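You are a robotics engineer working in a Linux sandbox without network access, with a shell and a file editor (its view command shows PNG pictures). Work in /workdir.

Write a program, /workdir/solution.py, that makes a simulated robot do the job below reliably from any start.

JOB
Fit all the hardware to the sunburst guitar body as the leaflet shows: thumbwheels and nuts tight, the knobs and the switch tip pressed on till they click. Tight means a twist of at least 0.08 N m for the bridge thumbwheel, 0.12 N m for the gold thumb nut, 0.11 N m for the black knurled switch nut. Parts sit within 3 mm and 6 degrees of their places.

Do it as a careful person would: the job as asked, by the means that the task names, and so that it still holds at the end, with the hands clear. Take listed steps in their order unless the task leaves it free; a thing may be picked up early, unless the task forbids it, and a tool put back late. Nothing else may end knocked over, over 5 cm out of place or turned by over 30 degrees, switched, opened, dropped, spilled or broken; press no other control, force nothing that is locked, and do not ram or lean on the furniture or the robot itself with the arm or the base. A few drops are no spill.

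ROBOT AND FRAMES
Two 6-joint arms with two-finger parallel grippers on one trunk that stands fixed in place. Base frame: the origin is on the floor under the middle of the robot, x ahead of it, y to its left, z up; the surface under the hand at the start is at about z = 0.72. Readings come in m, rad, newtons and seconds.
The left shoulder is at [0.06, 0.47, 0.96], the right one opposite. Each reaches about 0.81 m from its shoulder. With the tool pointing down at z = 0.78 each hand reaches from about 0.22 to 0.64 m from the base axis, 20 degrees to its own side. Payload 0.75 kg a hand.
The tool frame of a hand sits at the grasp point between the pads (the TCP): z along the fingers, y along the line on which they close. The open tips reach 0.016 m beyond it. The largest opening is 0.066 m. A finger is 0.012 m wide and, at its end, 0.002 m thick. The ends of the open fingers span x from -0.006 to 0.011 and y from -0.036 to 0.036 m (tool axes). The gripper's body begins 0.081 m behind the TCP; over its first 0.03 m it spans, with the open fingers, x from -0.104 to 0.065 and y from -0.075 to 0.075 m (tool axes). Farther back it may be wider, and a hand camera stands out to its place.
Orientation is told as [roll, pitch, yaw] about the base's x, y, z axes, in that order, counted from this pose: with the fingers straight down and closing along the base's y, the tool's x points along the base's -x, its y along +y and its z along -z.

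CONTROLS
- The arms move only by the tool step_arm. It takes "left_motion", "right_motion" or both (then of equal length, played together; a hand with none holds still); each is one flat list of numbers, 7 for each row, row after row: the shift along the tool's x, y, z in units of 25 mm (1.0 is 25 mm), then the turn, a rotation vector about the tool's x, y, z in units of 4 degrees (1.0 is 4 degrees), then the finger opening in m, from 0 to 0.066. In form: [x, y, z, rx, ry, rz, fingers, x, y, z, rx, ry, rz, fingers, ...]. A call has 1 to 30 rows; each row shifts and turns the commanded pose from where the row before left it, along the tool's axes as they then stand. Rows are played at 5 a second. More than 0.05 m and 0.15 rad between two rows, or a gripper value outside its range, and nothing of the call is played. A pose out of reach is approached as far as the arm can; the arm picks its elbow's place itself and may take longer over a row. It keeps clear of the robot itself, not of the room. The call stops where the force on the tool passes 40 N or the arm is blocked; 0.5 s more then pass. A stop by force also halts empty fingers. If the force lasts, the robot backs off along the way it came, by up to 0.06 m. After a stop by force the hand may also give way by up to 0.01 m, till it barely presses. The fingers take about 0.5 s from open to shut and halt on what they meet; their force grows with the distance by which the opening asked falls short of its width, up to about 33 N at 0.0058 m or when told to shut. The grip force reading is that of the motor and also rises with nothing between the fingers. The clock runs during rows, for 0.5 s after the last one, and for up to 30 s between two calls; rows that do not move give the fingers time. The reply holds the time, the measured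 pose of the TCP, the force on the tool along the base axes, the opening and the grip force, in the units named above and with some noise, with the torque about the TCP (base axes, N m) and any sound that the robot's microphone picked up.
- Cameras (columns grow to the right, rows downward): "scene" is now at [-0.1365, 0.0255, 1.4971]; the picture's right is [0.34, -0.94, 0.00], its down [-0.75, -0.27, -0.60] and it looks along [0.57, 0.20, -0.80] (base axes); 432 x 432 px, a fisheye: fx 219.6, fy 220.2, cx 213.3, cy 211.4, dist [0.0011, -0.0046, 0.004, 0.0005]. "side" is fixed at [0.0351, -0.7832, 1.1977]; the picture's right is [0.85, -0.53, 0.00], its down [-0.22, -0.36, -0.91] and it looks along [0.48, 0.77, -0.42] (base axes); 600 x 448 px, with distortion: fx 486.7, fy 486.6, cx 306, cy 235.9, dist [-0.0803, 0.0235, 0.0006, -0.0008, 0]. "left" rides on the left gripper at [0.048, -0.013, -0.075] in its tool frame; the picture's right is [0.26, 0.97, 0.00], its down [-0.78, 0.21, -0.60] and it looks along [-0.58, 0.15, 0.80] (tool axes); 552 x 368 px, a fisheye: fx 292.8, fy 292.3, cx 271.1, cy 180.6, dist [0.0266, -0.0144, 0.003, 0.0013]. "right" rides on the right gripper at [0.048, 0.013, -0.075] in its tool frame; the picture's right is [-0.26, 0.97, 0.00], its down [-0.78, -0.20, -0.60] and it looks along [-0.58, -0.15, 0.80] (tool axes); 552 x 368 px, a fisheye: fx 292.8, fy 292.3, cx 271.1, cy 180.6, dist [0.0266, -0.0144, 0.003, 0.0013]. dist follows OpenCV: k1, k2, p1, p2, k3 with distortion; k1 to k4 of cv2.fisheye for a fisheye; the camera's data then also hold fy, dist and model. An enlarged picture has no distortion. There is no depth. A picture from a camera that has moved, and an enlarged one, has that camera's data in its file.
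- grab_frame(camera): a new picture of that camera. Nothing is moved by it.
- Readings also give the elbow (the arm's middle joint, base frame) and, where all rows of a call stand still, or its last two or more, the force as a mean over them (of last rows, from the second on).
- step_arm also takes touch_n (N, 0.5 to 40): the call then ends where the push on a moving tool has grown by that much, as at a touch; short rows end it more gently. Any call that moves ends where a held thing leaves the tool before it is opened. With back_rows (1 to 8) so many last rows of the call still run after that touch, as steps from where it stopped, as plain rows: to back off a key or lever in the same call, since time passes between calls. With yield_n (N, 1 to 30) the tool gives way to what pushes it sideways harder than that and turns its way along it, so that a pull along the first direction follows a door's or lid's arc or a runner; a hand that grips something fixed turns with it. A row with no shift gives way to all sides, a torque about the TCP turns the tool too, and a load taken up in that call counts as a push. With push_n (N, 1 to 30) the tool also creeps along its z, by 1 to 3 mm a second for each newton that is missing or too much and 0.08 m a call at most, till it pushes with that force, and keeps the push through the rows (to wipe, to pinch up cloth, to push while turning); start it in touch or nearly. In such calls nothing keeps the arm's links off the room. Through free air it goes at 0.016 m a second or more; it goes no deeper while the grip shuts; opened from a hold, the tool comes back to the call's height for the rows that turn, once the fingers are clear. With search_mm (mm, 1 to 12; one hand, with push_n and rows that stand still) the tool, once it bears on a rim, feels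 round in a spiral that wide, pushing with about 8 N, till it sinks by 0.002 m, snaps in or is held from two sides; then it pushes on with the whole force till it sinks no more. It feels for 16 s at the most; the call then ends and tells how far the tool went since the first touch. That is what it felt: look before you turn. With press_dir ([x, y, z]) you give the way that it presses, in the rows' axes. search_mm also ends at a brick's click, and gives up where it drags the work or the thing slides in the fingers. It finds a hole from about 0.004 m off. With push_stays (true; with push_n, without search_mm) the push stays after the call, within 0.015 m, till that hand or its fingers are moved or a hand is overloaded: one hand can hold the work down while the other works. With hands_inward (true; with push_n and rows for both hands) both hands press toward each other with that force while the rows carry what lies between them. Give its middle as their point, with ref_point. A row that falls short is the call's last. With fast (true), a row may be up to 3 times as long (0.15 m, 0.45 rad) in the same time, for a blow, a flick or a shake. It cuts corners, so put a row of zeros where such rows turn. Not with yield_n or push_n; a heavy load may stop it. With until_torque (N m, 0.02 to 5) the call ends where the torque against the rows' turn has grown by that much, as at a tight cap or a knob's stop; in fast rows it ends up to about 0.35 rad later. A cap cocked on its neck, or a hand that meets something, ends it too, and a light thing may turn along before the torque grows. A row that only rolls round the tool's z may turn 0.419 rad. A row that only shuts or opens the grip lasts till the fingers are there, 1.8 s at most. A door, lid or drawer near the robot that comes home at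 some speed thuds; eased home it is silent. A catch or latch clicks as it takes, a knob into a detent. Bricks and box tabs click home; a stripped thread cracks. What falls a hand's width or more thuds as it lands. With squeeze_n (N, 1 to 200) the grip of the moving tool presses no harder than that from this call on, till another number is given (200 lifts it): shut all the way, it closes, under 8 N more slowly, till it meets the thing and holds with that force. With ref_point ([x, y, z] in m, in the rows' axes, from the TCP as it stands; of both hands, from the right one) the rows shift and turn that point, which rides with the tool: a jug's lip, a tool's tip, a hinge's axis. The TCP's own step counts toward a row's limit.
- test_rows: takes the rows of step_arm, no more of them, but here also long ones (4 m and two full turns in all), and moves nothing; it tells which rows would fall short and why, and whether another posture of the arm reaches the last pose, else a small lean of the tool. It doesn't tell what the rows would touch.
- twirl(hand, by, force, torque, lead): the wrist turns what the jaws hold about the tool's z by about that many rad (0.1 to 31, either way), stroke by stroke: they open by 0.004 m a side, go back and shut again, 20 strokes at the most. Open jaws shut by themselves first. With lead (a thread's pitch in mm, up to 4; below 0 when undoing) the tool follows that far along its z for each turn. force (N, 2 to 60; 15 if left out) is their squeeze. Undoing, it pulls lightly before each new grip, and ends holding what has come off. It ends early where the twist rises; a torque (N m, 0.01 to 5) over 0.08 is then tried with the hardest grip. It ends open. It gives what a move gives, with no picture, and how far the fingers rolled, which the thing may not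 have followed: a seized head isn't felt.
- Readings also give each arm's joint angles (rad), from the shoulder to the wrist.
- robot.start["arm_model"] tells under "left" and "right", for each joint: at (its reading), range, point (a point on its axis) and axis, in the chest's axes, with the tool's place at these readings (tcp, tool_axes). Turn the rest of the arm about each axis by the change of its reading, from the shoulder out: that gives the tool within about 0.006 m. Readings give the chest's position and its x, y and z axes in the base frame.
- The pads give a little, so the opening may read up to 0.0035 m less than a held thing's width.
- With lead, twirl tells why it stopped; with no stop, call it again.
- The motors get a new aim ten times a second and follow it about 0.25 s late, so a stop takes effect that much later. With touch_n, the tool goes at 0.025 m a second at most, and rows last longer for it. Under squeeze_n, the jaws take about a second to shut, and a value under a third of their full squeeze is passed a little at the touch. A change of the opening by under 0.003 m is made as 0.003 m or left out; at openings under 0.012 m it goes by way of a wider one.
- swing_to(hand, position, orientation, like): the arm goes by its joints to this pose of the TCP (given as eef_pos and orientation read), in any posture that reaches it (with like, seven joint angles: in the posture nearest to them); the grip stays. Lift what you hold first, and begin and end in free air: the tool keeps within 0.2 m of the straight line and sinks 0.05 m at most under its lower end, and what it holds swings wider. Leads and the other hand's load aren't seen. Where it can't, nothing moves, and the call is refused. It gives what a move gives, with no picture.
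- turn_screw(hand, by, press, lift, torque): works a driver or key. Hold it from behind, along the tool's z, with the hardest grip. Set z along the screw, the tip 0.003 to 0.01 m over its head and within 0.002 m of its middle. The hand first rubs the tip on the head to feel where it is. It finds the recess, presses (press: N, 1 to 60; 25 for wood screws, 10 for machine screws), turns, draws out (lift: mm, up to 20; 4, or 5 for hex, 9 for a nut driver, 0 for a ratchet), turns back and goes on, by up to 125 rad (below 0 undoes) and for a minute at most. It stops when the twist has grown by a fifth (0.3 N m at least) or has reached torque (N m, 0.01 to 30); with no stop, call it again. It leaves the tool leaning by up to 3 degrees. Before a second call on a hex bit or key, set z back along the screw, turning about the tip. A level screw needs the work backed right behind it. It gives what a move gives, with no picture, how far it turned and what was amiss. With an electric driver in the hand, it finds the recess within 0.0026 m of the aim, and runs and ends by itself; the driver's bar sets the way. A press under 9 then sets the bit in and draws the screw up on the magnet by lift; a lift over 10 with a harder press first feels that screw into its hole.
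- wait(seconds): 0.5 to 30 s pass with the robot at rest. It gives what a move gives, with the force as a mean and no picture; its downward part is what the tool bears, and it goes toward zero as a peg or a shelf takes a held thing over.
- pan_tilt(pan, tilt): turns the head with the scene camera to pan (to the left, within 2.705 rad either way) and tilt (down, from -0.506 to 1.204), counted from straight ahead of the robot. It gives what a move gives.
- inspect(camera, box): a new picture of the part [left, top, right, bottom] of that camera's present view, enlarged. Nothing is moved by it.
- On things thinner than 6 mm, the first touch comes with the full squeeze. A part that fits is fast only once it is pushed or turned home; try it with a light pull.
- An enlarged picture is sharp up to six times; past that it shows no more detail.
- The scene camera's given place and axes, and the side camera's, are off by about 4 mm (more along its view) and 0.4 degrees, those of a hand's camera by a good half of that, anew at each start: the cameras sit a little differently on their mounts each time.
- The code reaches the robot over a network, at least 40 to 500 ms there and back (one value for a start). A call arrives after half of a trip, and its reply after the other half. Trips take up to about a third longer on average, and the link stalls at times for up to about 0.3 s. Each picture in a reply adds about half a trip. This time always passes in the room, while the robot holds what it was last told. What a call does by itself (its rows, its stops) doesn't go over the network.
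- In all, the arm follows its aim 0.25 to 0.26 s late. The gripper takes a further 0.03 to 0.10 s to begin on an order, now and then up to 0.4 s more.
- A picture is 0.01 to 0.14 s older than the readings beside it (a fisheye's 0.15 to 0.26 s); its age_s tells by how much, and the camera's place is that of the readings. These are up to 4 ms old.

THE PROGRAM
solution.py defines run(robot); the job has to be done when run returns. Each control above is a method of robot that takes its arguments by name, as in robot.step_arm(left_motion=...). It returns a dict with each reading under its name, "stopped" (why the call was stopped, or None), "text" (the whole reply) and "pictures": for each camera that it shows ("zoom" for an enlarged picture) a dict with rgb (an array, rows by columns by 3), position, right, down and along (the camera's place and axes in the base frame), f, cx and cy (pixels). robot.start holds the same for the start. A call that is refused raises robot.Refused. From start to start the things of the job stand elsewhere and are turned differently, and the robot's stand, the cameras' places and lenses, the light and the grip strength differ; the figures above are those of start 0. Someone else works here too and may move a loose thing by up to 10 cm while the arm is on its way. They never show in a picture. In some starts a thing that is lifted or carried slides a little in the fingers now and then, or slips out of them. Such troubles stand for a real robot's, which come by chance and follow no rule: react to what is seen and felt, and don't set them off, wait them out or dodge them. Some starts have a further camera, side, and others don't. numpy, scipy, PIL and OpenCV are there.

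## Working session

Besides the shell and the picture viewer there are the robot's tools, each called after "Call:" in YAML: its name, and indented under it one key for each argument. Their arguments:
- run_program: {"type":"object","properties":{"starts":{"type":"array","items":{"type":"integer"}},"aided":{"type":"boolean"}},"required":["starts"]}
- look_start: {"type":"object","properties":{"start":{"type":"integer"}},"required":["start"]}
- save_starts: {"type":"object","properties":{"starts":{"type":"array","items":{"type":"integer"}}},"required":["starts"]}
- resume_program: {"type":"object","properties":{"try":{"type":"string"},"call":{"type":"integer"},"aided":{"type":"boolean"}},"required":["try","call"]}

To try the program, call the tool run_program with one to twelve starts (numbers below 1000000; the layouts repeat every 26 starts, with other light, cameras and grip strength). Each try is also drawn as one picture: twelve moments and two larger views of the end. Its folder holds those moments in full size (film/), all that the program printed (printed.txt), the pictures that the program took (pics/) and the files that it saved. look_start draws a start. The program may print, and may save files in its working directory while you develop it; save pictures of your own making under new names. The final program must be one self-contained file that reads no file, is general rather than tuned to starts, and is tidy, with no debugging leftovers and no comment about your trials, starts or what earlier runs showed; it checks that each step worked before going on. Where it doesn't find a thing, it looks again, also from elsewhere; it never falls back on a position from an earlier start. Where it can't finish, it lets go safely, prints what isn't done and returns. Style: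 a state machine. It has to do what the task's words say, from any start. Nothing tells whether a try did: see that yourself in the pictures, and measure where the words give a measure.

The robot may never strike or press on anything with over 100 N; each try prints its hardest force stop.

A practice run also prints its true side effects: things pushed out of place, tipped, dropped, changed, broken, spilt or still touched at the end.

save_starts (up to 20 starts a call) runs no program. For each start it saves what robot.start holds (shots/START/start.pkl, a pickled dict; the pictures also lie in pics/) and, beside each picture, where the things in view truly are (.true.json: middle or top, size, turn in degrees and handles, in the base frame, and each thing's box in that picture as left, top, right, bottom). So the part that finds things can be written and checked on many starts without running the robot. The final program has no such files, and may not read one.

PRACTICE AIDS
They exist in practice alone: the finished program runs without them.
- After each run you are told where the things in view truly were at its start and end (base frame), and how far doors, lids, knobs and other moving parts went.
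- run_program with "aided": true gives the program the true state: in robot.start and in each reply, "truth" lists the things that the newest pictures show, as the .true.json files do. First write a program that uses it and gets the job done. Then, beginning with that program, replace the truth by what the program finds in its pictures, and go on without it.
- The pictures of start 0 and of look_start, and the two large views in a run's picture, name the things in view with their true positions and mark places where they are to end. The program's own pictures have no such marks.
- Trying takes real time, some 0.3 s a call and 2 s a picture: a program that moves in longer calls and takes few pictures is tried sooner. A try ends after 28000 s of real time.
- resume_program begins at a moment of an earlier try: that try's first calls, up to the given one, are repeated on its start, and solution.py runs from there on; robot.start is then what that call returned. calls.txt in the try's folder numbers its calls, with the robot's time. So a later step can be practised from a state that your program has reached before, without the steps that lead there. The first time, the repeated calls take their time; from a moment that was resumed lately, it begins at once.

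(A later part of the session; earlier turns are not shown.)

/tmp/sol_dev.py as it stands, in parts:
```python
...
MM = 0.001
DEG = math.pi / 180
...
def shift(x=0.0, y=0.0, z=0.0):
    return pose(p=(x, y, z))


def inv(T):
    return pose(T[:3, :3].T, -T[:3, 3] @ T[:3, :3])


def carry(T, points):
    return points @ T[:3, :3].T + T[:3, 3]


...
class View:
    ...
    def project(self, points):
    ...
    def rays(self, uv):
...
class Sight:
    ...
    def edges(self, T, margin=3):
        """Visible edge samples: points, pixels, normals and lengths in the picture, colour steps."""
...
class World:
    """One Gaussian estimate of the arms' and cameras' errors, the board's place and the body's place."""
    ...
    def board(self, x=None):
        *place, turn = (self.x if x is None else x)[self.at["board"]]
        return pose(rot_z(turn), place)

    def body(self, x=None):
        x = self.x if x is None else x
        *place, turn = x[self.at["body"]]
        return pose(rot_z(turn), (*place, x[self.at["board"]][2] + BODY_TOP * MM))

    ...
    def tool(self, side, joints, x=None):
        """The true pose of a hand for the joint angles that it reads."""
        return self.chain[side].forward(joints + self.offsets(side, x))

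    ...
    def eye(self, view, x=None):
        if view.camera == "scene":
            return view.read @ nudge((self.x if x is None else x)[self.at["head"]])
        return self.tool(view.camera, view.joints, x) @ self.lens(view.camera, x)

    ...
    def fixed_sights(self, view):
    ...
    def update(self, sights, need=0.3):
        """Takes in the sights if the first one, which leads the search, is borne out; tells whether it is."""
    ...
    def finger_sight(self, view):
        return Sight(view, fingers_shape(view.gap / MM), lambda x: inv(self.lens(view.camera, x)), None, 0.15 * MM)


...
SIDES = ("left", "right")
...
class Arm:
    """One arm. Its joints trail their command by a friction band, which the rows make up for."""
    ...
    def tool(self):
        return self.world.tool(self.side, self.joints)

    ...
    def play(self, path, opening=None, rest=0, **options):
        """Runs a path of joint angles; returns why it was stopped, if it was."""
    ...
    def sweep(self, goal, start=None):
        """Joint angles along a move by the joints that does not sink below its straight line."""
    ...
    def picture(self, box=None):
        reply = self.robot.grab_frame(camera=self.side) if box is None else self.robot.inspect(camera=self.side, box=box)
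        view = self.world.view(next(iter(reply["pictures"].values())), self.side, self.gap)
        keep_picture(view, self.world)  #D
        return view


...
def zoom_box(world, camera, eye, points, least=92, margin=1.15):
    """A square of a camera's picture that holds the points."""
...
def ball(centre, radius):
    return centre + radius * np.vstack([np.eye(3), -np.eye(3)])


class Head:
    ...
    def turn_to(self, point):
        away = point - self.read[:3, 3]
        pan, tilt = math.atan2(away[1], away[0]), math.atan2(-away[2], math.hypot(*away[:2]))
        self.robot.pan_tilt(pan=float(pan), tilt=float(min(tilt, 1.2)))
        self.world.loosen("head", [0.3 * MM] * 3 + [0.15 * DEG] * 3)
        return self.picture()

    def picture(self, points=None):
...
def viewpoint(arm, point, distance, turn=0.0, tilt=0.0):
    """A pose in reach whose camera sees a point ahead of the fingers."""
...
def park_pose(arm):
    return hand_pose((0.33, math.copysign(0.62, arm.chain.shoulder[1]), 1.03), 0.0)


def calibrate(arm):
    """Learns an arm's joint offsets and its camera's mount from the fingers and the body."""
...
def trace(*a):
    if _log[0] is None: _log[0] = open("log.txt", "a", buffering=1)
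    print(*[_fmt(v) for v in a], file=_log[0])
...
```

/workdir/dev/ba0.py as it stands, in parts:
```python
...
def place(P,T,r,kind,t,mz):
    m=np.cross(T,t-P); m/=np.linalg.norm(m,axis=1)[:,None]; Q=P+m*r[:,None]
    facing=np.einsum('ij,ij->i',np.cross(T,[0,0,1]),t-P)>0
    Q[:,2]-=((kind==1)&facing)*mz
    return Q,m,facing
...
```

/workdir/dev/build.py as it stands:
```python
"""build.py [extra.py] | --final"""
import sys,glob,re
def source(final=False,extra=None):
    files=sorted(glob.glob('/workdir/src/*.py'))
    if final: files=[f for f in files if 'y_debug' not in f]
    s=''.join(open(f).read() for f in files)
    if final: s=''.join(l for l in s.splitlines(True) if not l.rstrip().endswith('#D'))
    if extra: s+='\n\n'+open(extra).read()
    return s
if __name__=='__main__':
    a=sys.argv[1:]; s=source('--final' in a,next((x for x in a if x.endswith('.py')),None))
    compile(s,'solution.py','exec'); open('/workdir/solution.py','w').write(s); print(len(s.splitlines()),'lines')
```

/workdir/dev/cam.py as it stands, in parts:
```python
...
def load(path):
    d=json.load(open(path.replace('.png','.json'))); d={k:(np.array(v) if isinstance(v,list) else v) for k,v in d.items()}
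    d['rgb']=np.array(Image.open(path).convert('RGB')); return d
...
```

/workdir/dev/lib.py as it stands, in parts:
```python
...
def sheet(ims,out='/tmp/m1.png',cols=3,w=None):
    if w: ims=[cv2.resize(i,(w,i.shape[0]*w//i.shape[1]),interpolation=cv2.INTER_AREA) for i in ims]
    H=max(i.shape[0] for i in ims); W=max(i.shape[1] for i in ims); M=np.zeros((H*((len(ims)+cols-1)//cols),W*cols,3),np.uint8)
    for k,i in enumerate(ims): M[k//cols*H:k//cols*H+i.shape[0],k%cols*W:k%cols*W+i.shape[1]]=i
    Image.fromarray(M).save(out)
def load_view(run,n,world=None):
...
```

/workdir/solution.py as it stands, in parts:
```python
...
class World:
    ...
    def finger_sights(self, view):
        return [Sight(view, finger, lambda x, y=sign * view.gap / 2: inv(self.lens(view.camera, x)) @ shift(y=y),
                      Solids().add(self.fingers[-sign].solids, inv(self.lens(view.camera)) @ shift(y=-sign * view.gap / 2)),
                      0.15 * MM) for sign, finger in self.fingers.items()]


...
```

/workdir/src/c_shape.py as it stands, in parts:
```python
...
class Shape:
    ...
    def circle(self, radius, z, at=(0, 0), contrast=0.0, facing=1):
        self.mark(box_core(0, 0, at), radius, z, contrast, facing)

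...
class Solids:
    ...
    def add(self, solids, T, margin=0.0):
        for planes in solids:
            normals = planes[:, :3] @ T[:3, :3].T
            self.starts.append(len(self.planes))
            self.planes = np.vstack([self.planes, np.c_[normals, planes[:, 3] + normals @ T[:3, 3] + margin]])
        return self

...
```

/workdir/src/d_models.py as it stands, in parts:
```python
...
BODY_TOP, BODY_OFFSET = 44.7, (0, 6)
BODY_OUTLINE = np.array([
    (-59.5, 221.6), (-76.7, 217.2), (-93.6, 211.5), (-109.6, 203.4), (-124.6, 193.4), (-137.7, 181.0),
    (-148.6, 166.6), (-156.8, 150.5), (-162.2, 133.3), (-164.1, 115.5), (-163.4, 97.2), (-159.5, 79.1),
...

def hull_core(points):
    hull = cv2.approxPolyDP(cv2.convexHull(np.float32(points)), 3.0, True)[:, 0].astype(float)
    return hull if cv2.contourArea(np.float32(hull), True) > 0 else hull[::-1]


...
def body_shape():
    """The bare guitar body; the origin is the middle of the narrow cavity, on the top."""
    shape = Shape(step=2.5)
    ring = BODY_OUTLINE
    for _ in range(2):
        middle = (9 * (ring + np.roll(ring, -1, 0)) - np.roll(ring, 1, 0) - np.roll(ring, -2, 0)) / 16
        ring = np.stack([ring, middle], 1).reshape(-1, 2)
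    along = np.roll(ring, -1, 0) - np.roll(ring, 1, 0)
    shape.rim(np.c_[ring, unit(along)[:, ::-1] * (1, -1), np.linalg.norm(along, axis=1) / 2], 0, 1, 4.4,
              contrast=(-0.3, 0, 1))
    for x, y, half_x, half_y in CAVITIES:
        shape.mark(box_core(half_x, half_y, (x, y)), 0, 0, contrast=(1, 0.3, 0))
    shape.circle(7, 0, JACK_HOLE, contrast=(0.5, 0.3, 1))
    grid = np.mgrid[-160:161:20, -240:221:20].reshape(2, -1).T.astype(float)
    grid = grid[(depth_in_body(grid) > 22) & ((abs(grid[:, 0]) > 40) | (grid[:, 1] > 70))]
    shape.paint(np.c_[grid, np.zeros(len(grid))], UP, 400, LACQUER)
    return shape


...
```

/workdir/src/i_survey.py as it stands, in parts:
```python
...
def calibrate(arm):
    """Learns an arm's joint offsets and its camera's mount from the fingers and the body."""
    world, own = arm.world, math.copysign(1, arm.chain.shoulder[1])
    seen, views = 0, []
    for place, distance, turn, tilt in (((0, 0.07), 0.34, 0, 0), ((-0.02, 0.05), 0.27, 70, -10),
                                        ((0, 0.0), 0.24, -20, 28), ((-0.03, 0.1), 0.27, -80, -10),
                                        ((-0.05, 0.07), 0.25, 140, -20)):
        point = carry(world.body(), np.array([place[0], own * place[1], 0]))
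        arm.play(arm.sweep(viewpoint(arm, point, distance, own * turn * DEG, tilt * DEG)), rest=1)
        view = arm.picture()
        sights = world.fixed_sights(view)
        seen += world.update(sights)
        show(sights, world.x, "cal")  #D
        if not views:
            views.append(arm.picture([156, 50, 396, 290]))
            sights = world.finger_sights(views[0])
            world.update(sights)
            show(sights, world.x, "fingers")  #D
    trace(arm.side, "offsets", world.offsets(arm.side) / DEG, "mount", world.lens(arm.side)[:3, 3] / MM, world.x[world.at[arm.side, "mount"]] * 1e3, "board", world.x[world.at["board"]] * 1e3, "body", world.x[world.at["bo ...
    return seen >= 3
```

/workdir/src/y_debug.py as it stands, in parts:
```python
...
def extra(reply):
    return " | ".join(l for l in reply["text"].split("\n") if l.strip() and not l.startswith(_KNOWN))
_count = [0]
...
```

View /tmp/m2.png

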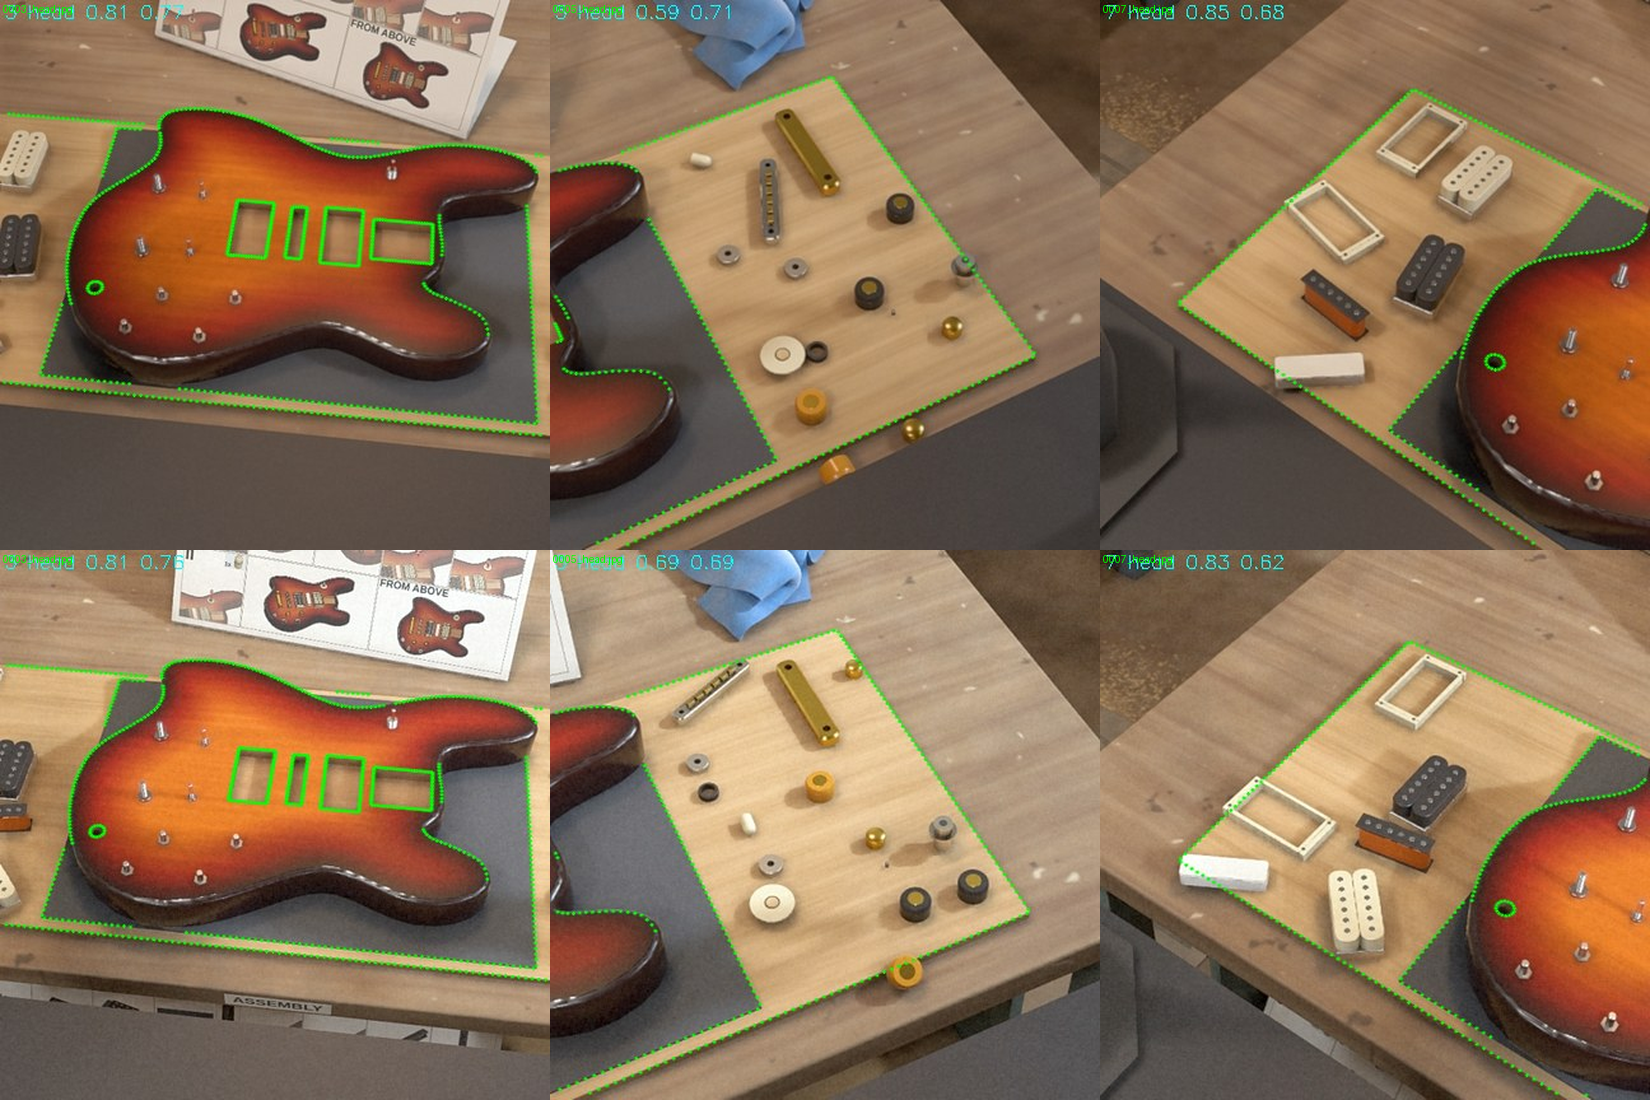

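```bash
cd /workdir; cat > /tmp/u.py <<'EOF'
exec(open('/workdir/dev/lib.py').read())
th,O=pickle.load(open('/tmp/th.pkl','rb'))
p='/workdir/src/d_models.py'; s=open(p).read()
old=s[s.index('BODY_OUTLINE = '):s.index('def hull_core')]
pts=['(%.1f, %.1f)'%tuple(q) for q in O]; rows=[', '.join(pts[i:i+6]) for i in range(0,80,6)]
new='BODY_OUTLINE = np.array([\n    '+',\n    '.join(rows)+'''])
CAVITIES = ((0, 46.1, 35.5, 19.45), (0, 0, 33.3, 8.1), (0, -46.1, 35.5, 19.45), (0, -106.4, 25, 30))
JACK_HOLE = (-88.7, 186.3)
POSTS = ((-37.2, 102.0), (37.2, 102.0))
STUDS = ((-41.3, 149.3), (41.3, 149.3))
POTS = ((-88.1, 48.0), (-92.3, 118.8), (-133.5, 75.3), (-131.7, 145.9))
SWITCH = (86.2, -90.9)


'''
s=s.replace(old,new).replace('0, 1, 4.4,','0, 1, 6.0,').replace('shape.circle(7, 0','shape.circle(7.25, 0'); open(p,'w').write(s)
np.set_printoptions(precision=3)
for run,px in (('012_start10',((150,160),(350,205),(319,290),(267,350))),('012_start1',((198,274),(365,352),(422,336),(158,241)))):
    v,w=load_view(run,5); v2,w=load_view(run,6); E=w.eye(v)
    for u,z in zip(px,(.734,.739,.739,.733)):
        d=E[:3,:3]@v.rays(np.array(u)*v.size[0]/550); print(E[:3,3]+d*(z-E[2,3])/d[2])
EOF
python3 /tmp/u.py
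python3 - <<'EOF'
p='/workdir/src/i_survey.py'; s=open(p).read()
s=s.replace("sights = world.finger_sights(views[0])","sights = [world.finger_sight(views[0])]"); open(p,'w').write(s)
p='/workdir/src/y_debug.py'; s=open(p).read()
s=s.replace('not l.startswith(_KNOWN))','not l.startswith(_KNOWN) and "joints allow" not in l)'); open(p,'w').write(s)
EOF
```

```text
[ 0.554 -0.232  0.734]
[ 0.424 -0.36   0.739]
[ 0.358 -0.296  0.739]
[ 0.33  -0.236  0.733]
[ 0.464 -0.223  0.734]
[ 0.337 -0.307  0.739]
[ 0.331 -0.352  0.739]
[ 0.511 -0.207  0.733]
```

```bash
cd /workdir; cat > /tmp/x.py <<'EOF'
def run(robot):
    world=World(robot.start); arms={s:Arm(robot,world,s) for s in SIDES}; head=Head(robot,world)
    for a in arms.values(): a.play(a.sweep(park_pose(a)))
    view=head.turn_to(world.body()[:3,3]); S=world.fixed_sights(view); world.update(S)
    c=world.board()[:3,3]; view=head.picture(c+np.array([(i*.2,j*.25,0) for i in (-1,1) for j in (-1,1)])); world.update(world.fixed_sights(view))
    near=world.board()[0,3]<.45
    T={t['name']+str(i):(t['centre'],max(t['size'])/2) for i,t in enumerate(robot.start['truth'])}
    if near: T.update(tip=([.554,-.232,.734],.01),black=([.358,-.296,.737],.012),nut=([.33,-.236,.732],.01))
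    else: T.update(tip=([.464,-.223,.734],.01),black=([.337,-.307,.737],.012),nut=([.511,-.207,.732],.01))
    def look(a,p,r,d,turn,tilt,tag):
        a.play(a.sweep(viewpoint(a,p,d,turn*DEG,tilt*DEG)),rest=1)
        v=a.picture(); S=world.fixed_sights(v); S.sort(key=lambda s:-len(s.edges(s.place(world.x))[0])*s.shape.step); world.update(S)
        v=a.picture(zoom_box(world,a.side,world.eye(v),ball(p,r))); trace('TAG',v.number,tag,p*1e3)
    for a in arms.values():
        calibrate(a); own=1 if a.side=='left' else -1
        if near:
            for at in (POSTS[0],STUDS[0],POSTS[1],STUDS[1],POTS[0],POTS[1],POTS[2],POTS[3]) if own>0 else (SWITCH,):
                p=carry(world.body(),np.array([*at,10])*MM)
                for turn,tilt in ((0,35),(0,-15),(-90,25)) if at[0]<0 else ((0,35),(0,0),(45,35)):
                    look(a,p,.015,.165 if tilt>0 else .14,turn*own,tilt,'fit%d_%d'%tuple(at))
        done=set()
        for name,(p,r) in sorted(T.items(),key=lambda t:t[1][0][0]):
            p=np.array(p); key=name.rstrip('0123456789')
            if p[1]*own<0 or key in done or (near and key not in ('tip','nut','amber speed knob','six-saddle bridge','gold tailpiece','pickup ring','cream twin-coil pickup')): continue
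            done.add(key); p=p+world.board()[:3,3]-np.array(T[[k for k in T if 'washer' in k][0]][0])-(.088,.2756,-.009)
            for turn,tilt in ((0,-10),(70,25),(-50,30)):
                look(a,p,r+.006,.175+r/2,turn*own,tilt,key.replace(' ','_'))
        a.play(a.sweep(shift(z=.08)@a.tool()))
        a.play(a.sweep(park_pose(a)))
EOF
python3 dev/build.py /tmp/x.py
```

```text
1073 lines
```

Call:
run_program:
  starts: [10,1]
  aided: true

```text
start 10: the program ran to its end; ended at 318 s after 177 calls; force stops 0; side effects: none; picture: runs/013_start10/film.png
truly, at the start (base frame, m): cream twin-coil pickup middle [0.516, 0.392, 0.742], turned -92.0 degrees; pickup ring middle [0.54, 0.468, 0.733], turned -90.0 degrees; black twin-coil pickup middle [0.398, 0.362, 0.742], turned -81.0 degrees; pickup ring middle [0.403, 0.47, 0.733], turned 166.0 degrees; narrow copper coil middle [0.323, 0.407, 0.742], turned 174.0 degrees; white coil cover middle [0.267, 0.379, 0.736], turned 42.0 degrees; six-saddle bridge middle [0.483, -0.262, 0.736], turned -113.0 degrees; gold tailpiece middle [0.52, -0.315, 0.735], turned -90.0 degrees; cream switch washer middle [0.335, -0.205, 0.738], turned -90.0 degrees; barrel jack middle [0.337, -0.366, 0.743], turned -168.0 degrees; bridge thumbwheel middle [0.409, -0.251, 0.732], turned 101.0 degrees; gold thumb nut middle [0.238, -0.265, 0.726], turned -126.0 degrees; bridge thumbwheel middle [0.447, -0.208, 0.732], turned -12.0 degrees; gold thumb nut middle [0.299, -0.333, 0.735], turned -28.0 degrees; amber speed knob middle [0.285, -0.205, 0.736], turned -90.0 degrees; amber speed knob middle [0.229, -0.199, 0.732], turned -88.0 degrees
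truly, at the end (base frame, m): cream twin-coil pickup middle [0.516, 0.392, 0.742], turned -92.0 degrees; pickup ring middle [0.54, 0.468, 0.733], turned -90.0 degrees; black twin-coil pickup middle [0.398, 0.362, 0.742], turned -81.0 degrees; pickup ring middle [0.403, 0.47, 0.733], turned 166.0 degrees; narrow copper coil middle [0.323, 0.407, 0.742], turned 174.0 degrees; white coil cover middle [0.267, 0.379, 0.736], turned 42.0 degrees; six-saddle bridge middle [0.483, -0.262, 0.736], turned -113.0 degrees; gold tailpiece middle [0.52, -0.315, 0.735], turned -90.0 degrees; cream switch washer middle [0.335, -0.205, 0.738], turned -90.0 degrees; barrel jack middle [0.337, -0.366, 0.743], turned -168.0 degrees; bridge thumbwheel middle [0.409, -0.251, 0.732], turned 101.0 degrees; gold thumb nut middle [0.238, -0.265, 0.726], turned -126.0 degrees; bridge thumbwheel middle [0.447, -0.208, 0.732], turned -12.0 degrees; gold thumb nut middle [0.299, -0.333, 0.735], turned -28.0 degrees; amber speed knob middle [0.285, -0.205, 0.736], turned -90.0 degrees; amber speed knob middle [0.229, -0.199, 0.732], turned -88.0 degrees

start 1: the program ran to its end; ended at 320 s after 168 calls; force stops 0; side effects: none; picture: runs/013_start1/film.png
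truly, at the start (base frame, m): cream twin-coil pickup middle [0.334, 0.363, 0.742], turned 132.0 degrees; pickup ring middle [0.59, 0.468, 0.733], turned -90.0 degrees; black twin-coil pickup middle [0.475, 0.385, 0.742], turned -90.0 degrees; pickup ring middle [0.384, 0.478, 0.733], turned 179.0 degrees; narrow copper coil middle [0.413, 0.379, 0.742], turned -171.0 degrees; white coil cover middle [0.308, 0.476, 0.736], turned -150.0 degrees; six-saddle bridge middle [0.618, -0.245, 0.736], turned 26.0 degrees; gold tailpiece middle [0.57, -0.315, 0.735], turned -90.0 degrees; cream switch washer middle [0.385, -0.205, 0.738], turned -90.0 degrees; barrel jack middle [0.385, -0.349, 0.743], turned -90.0 degrees; bridge thumbwheel middle [0.546, -0.205, 0.732], turned 104.0 degrees; gold thumb nut middle [0.41, -0.303, 0.735], turned -7.0 degrees; bridge thumbwheel middle [0.422, -0.219, 0.732], turned 31.0 degrees; gold thumb nut middle [0.59, -0.369, 0.735], turned 125.0 degrees; amber speed knob middle [0.476, -0.285, 0.736], turned -155.0 degrees; amber speed knob middle [0.291, -0.269, 0.733], turned 90.0 degrees
truly, at the end (base frame, m): cream twin-coil pickup middle [0.334, 0.363, 0.742], turned 132.0 degrees; pickup ring middle [0.59, 0.468, 0.733], turned -90.0 degrees; black twin-coil pickup middle [0.475, 0.385, 0.742], turned -90.0 degrees; pickup ring middle [0.384, 0.478, 0.733], turned 179.0 degrees; narrow copper coil middle [0.413, 0.379, 0.742], turned -171.0 degrees; white coil cover middle [0.308, 0.476, 0.736], turned -150.0 degrees; six-saddle bridge middle [0.618, -0.245, 0.736], turned 26.0 degrees; gold tailpiece middle [0.57, -0.315, 0.735], turned -90.0 degrees; cream switch washer middle [0.385, -0.205, 0.738], turned -90.0 degrees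; barrel jack middle [0.385, -0.349, 0.743], turned -90.0 degrees; bridge thumbwheel middle [0.546, -0.205, 0.732], turned 104.0 degrees; gold thumb nut middle [0.41, -0.303, 0.735], turned -7.0 degrees; bridge thumbwheel middle [0.422, -0.219, 0.732], turned 31.0 degrees; gold thumb nut middle [0.59, -0.369, 0.735], turned 125.0 degrees; amber speed knob middle [0.476, -0.285, 0.736], turned -155.0 degrees; amber speed knob middle [0.291, -0.269, 0.733], turned 90.0 degrees
```

```bash
cd /workdir; cat >> dev/lib.py <<'EOF'
def tags(run):
    out={}
    for l in open(f'/workdir/runs/{run}/log.txt'):
        if l.startswith('TAG'):
            a=l.replace('[',' ').replace(']',' ').split(); out.setdefault(a[2],[]).append((int(a[1]),np.array(a[3:6],float)*MM))
    return out
def crop(v,w,p,r,size=330,gamma=.75):
    c=carry(inv(w.eye(v)),p); u=v.project(c); k=size/2/(r/c[2]*v.focus[0]); M=np.array([[k,0,size/2-k*u[0]],[0,k,size/2-k*u[1]]])
    return (255*(cv2.warpAffine(v.rgb,M,(size,size),flags=cv2.INTER_CUBIC)/255.)**gamma).astype(np.uint8),M
EOF
cat > /tmp/t.py <<'EOF'
exec(open('/workdir/dev/lib.py').read())
T=tags('013_start1'); print({k:[n for n,_ in v] for k,v in T.items()}); print({k:[n for n,_ in v] for k,v in tags('013_start10').items()})
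ims=[]
for k,r in (('bridge_thumbwheel',15),('gold_thumb_nut',15),('nut',14),('tip',14),('black',18),('barrel_jack',22),('cream_switch_washer',23),('amber_speed_knob',20)):
    for n,p in T[k]:
        v,w=load_view('013_start1',n); ims.append(crop(v,w,p,r*MM,280)[0])
sheet(ims,cols=6)
ims=[]
for k,r in (('six-saddle_bridge',50),('gold_tailpiece',56),('pickup_ring',52),('black_twin-coil_pickup',44),('narrow_copper_coil',40),('white_coil_cover',42)):
    for n,p in T[k]:
        v,w=load_view('013_start1',n); ims.append(crop(v,w,p,r*MM,520)[0])
sheet(ims[:9],'/tmp/m2.png',cols=3); sheet(ims[9:],'/tmp/m3.png',cols=3)
EOF
python3 /tmp/t.py
```

```text
{'white_coil_cover': [10, 12, 14], 'cream_twin-coil_pickup': [16, 18, 20], 'pickup_ring': [22, 24, 26], 'narrow_copper_coil': [28, 30, 32], 'black_twin-coil_pickup': [34, 36, 38], 'amber_speed_knob': [46, 48, 50], 'black': [52, 54, 56], 'cream_switch_washer': [58, 60, 62], 'barrel_jack': [64, 66, 68], 'gold_thumb_nut': [70, 72, 74], 'bridge_thumbwheel': [76, 78, 80], 'tip': [82, 84, 86], 'nut': [88, 90, 92], 'gold_tailpiece': [94, 96, 98], 'six-saddle_bridge': [100, 102, 104]}
{'fit-37_102': [10, 12, 14], 'fit-41_149': [16, 18, 20], 'fit37_102': [22, 24, 26], 'fit41_149': [28, 30, 32], 'fit-88_48': [34, 36, 38], 'fit-92_118': [40, 42, 44], 'fit-133_75': [46, 48, 50], 'fit-131_145': [52, 54, 56], 'pickup_ring': [58, 60, 62], 'cream_twin-coil_pickup': [64, 66, 68], 'fit86_-90': [76, 78, 80], 'amber_speed_knob': [82, 84, 86], 'nut': [88, 90, 92], 'six-saddle_bridge': [94, 96, 98], 'gold_tailpiece': [100, 102, 104], 'tip': [106, 108, 110]}
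```

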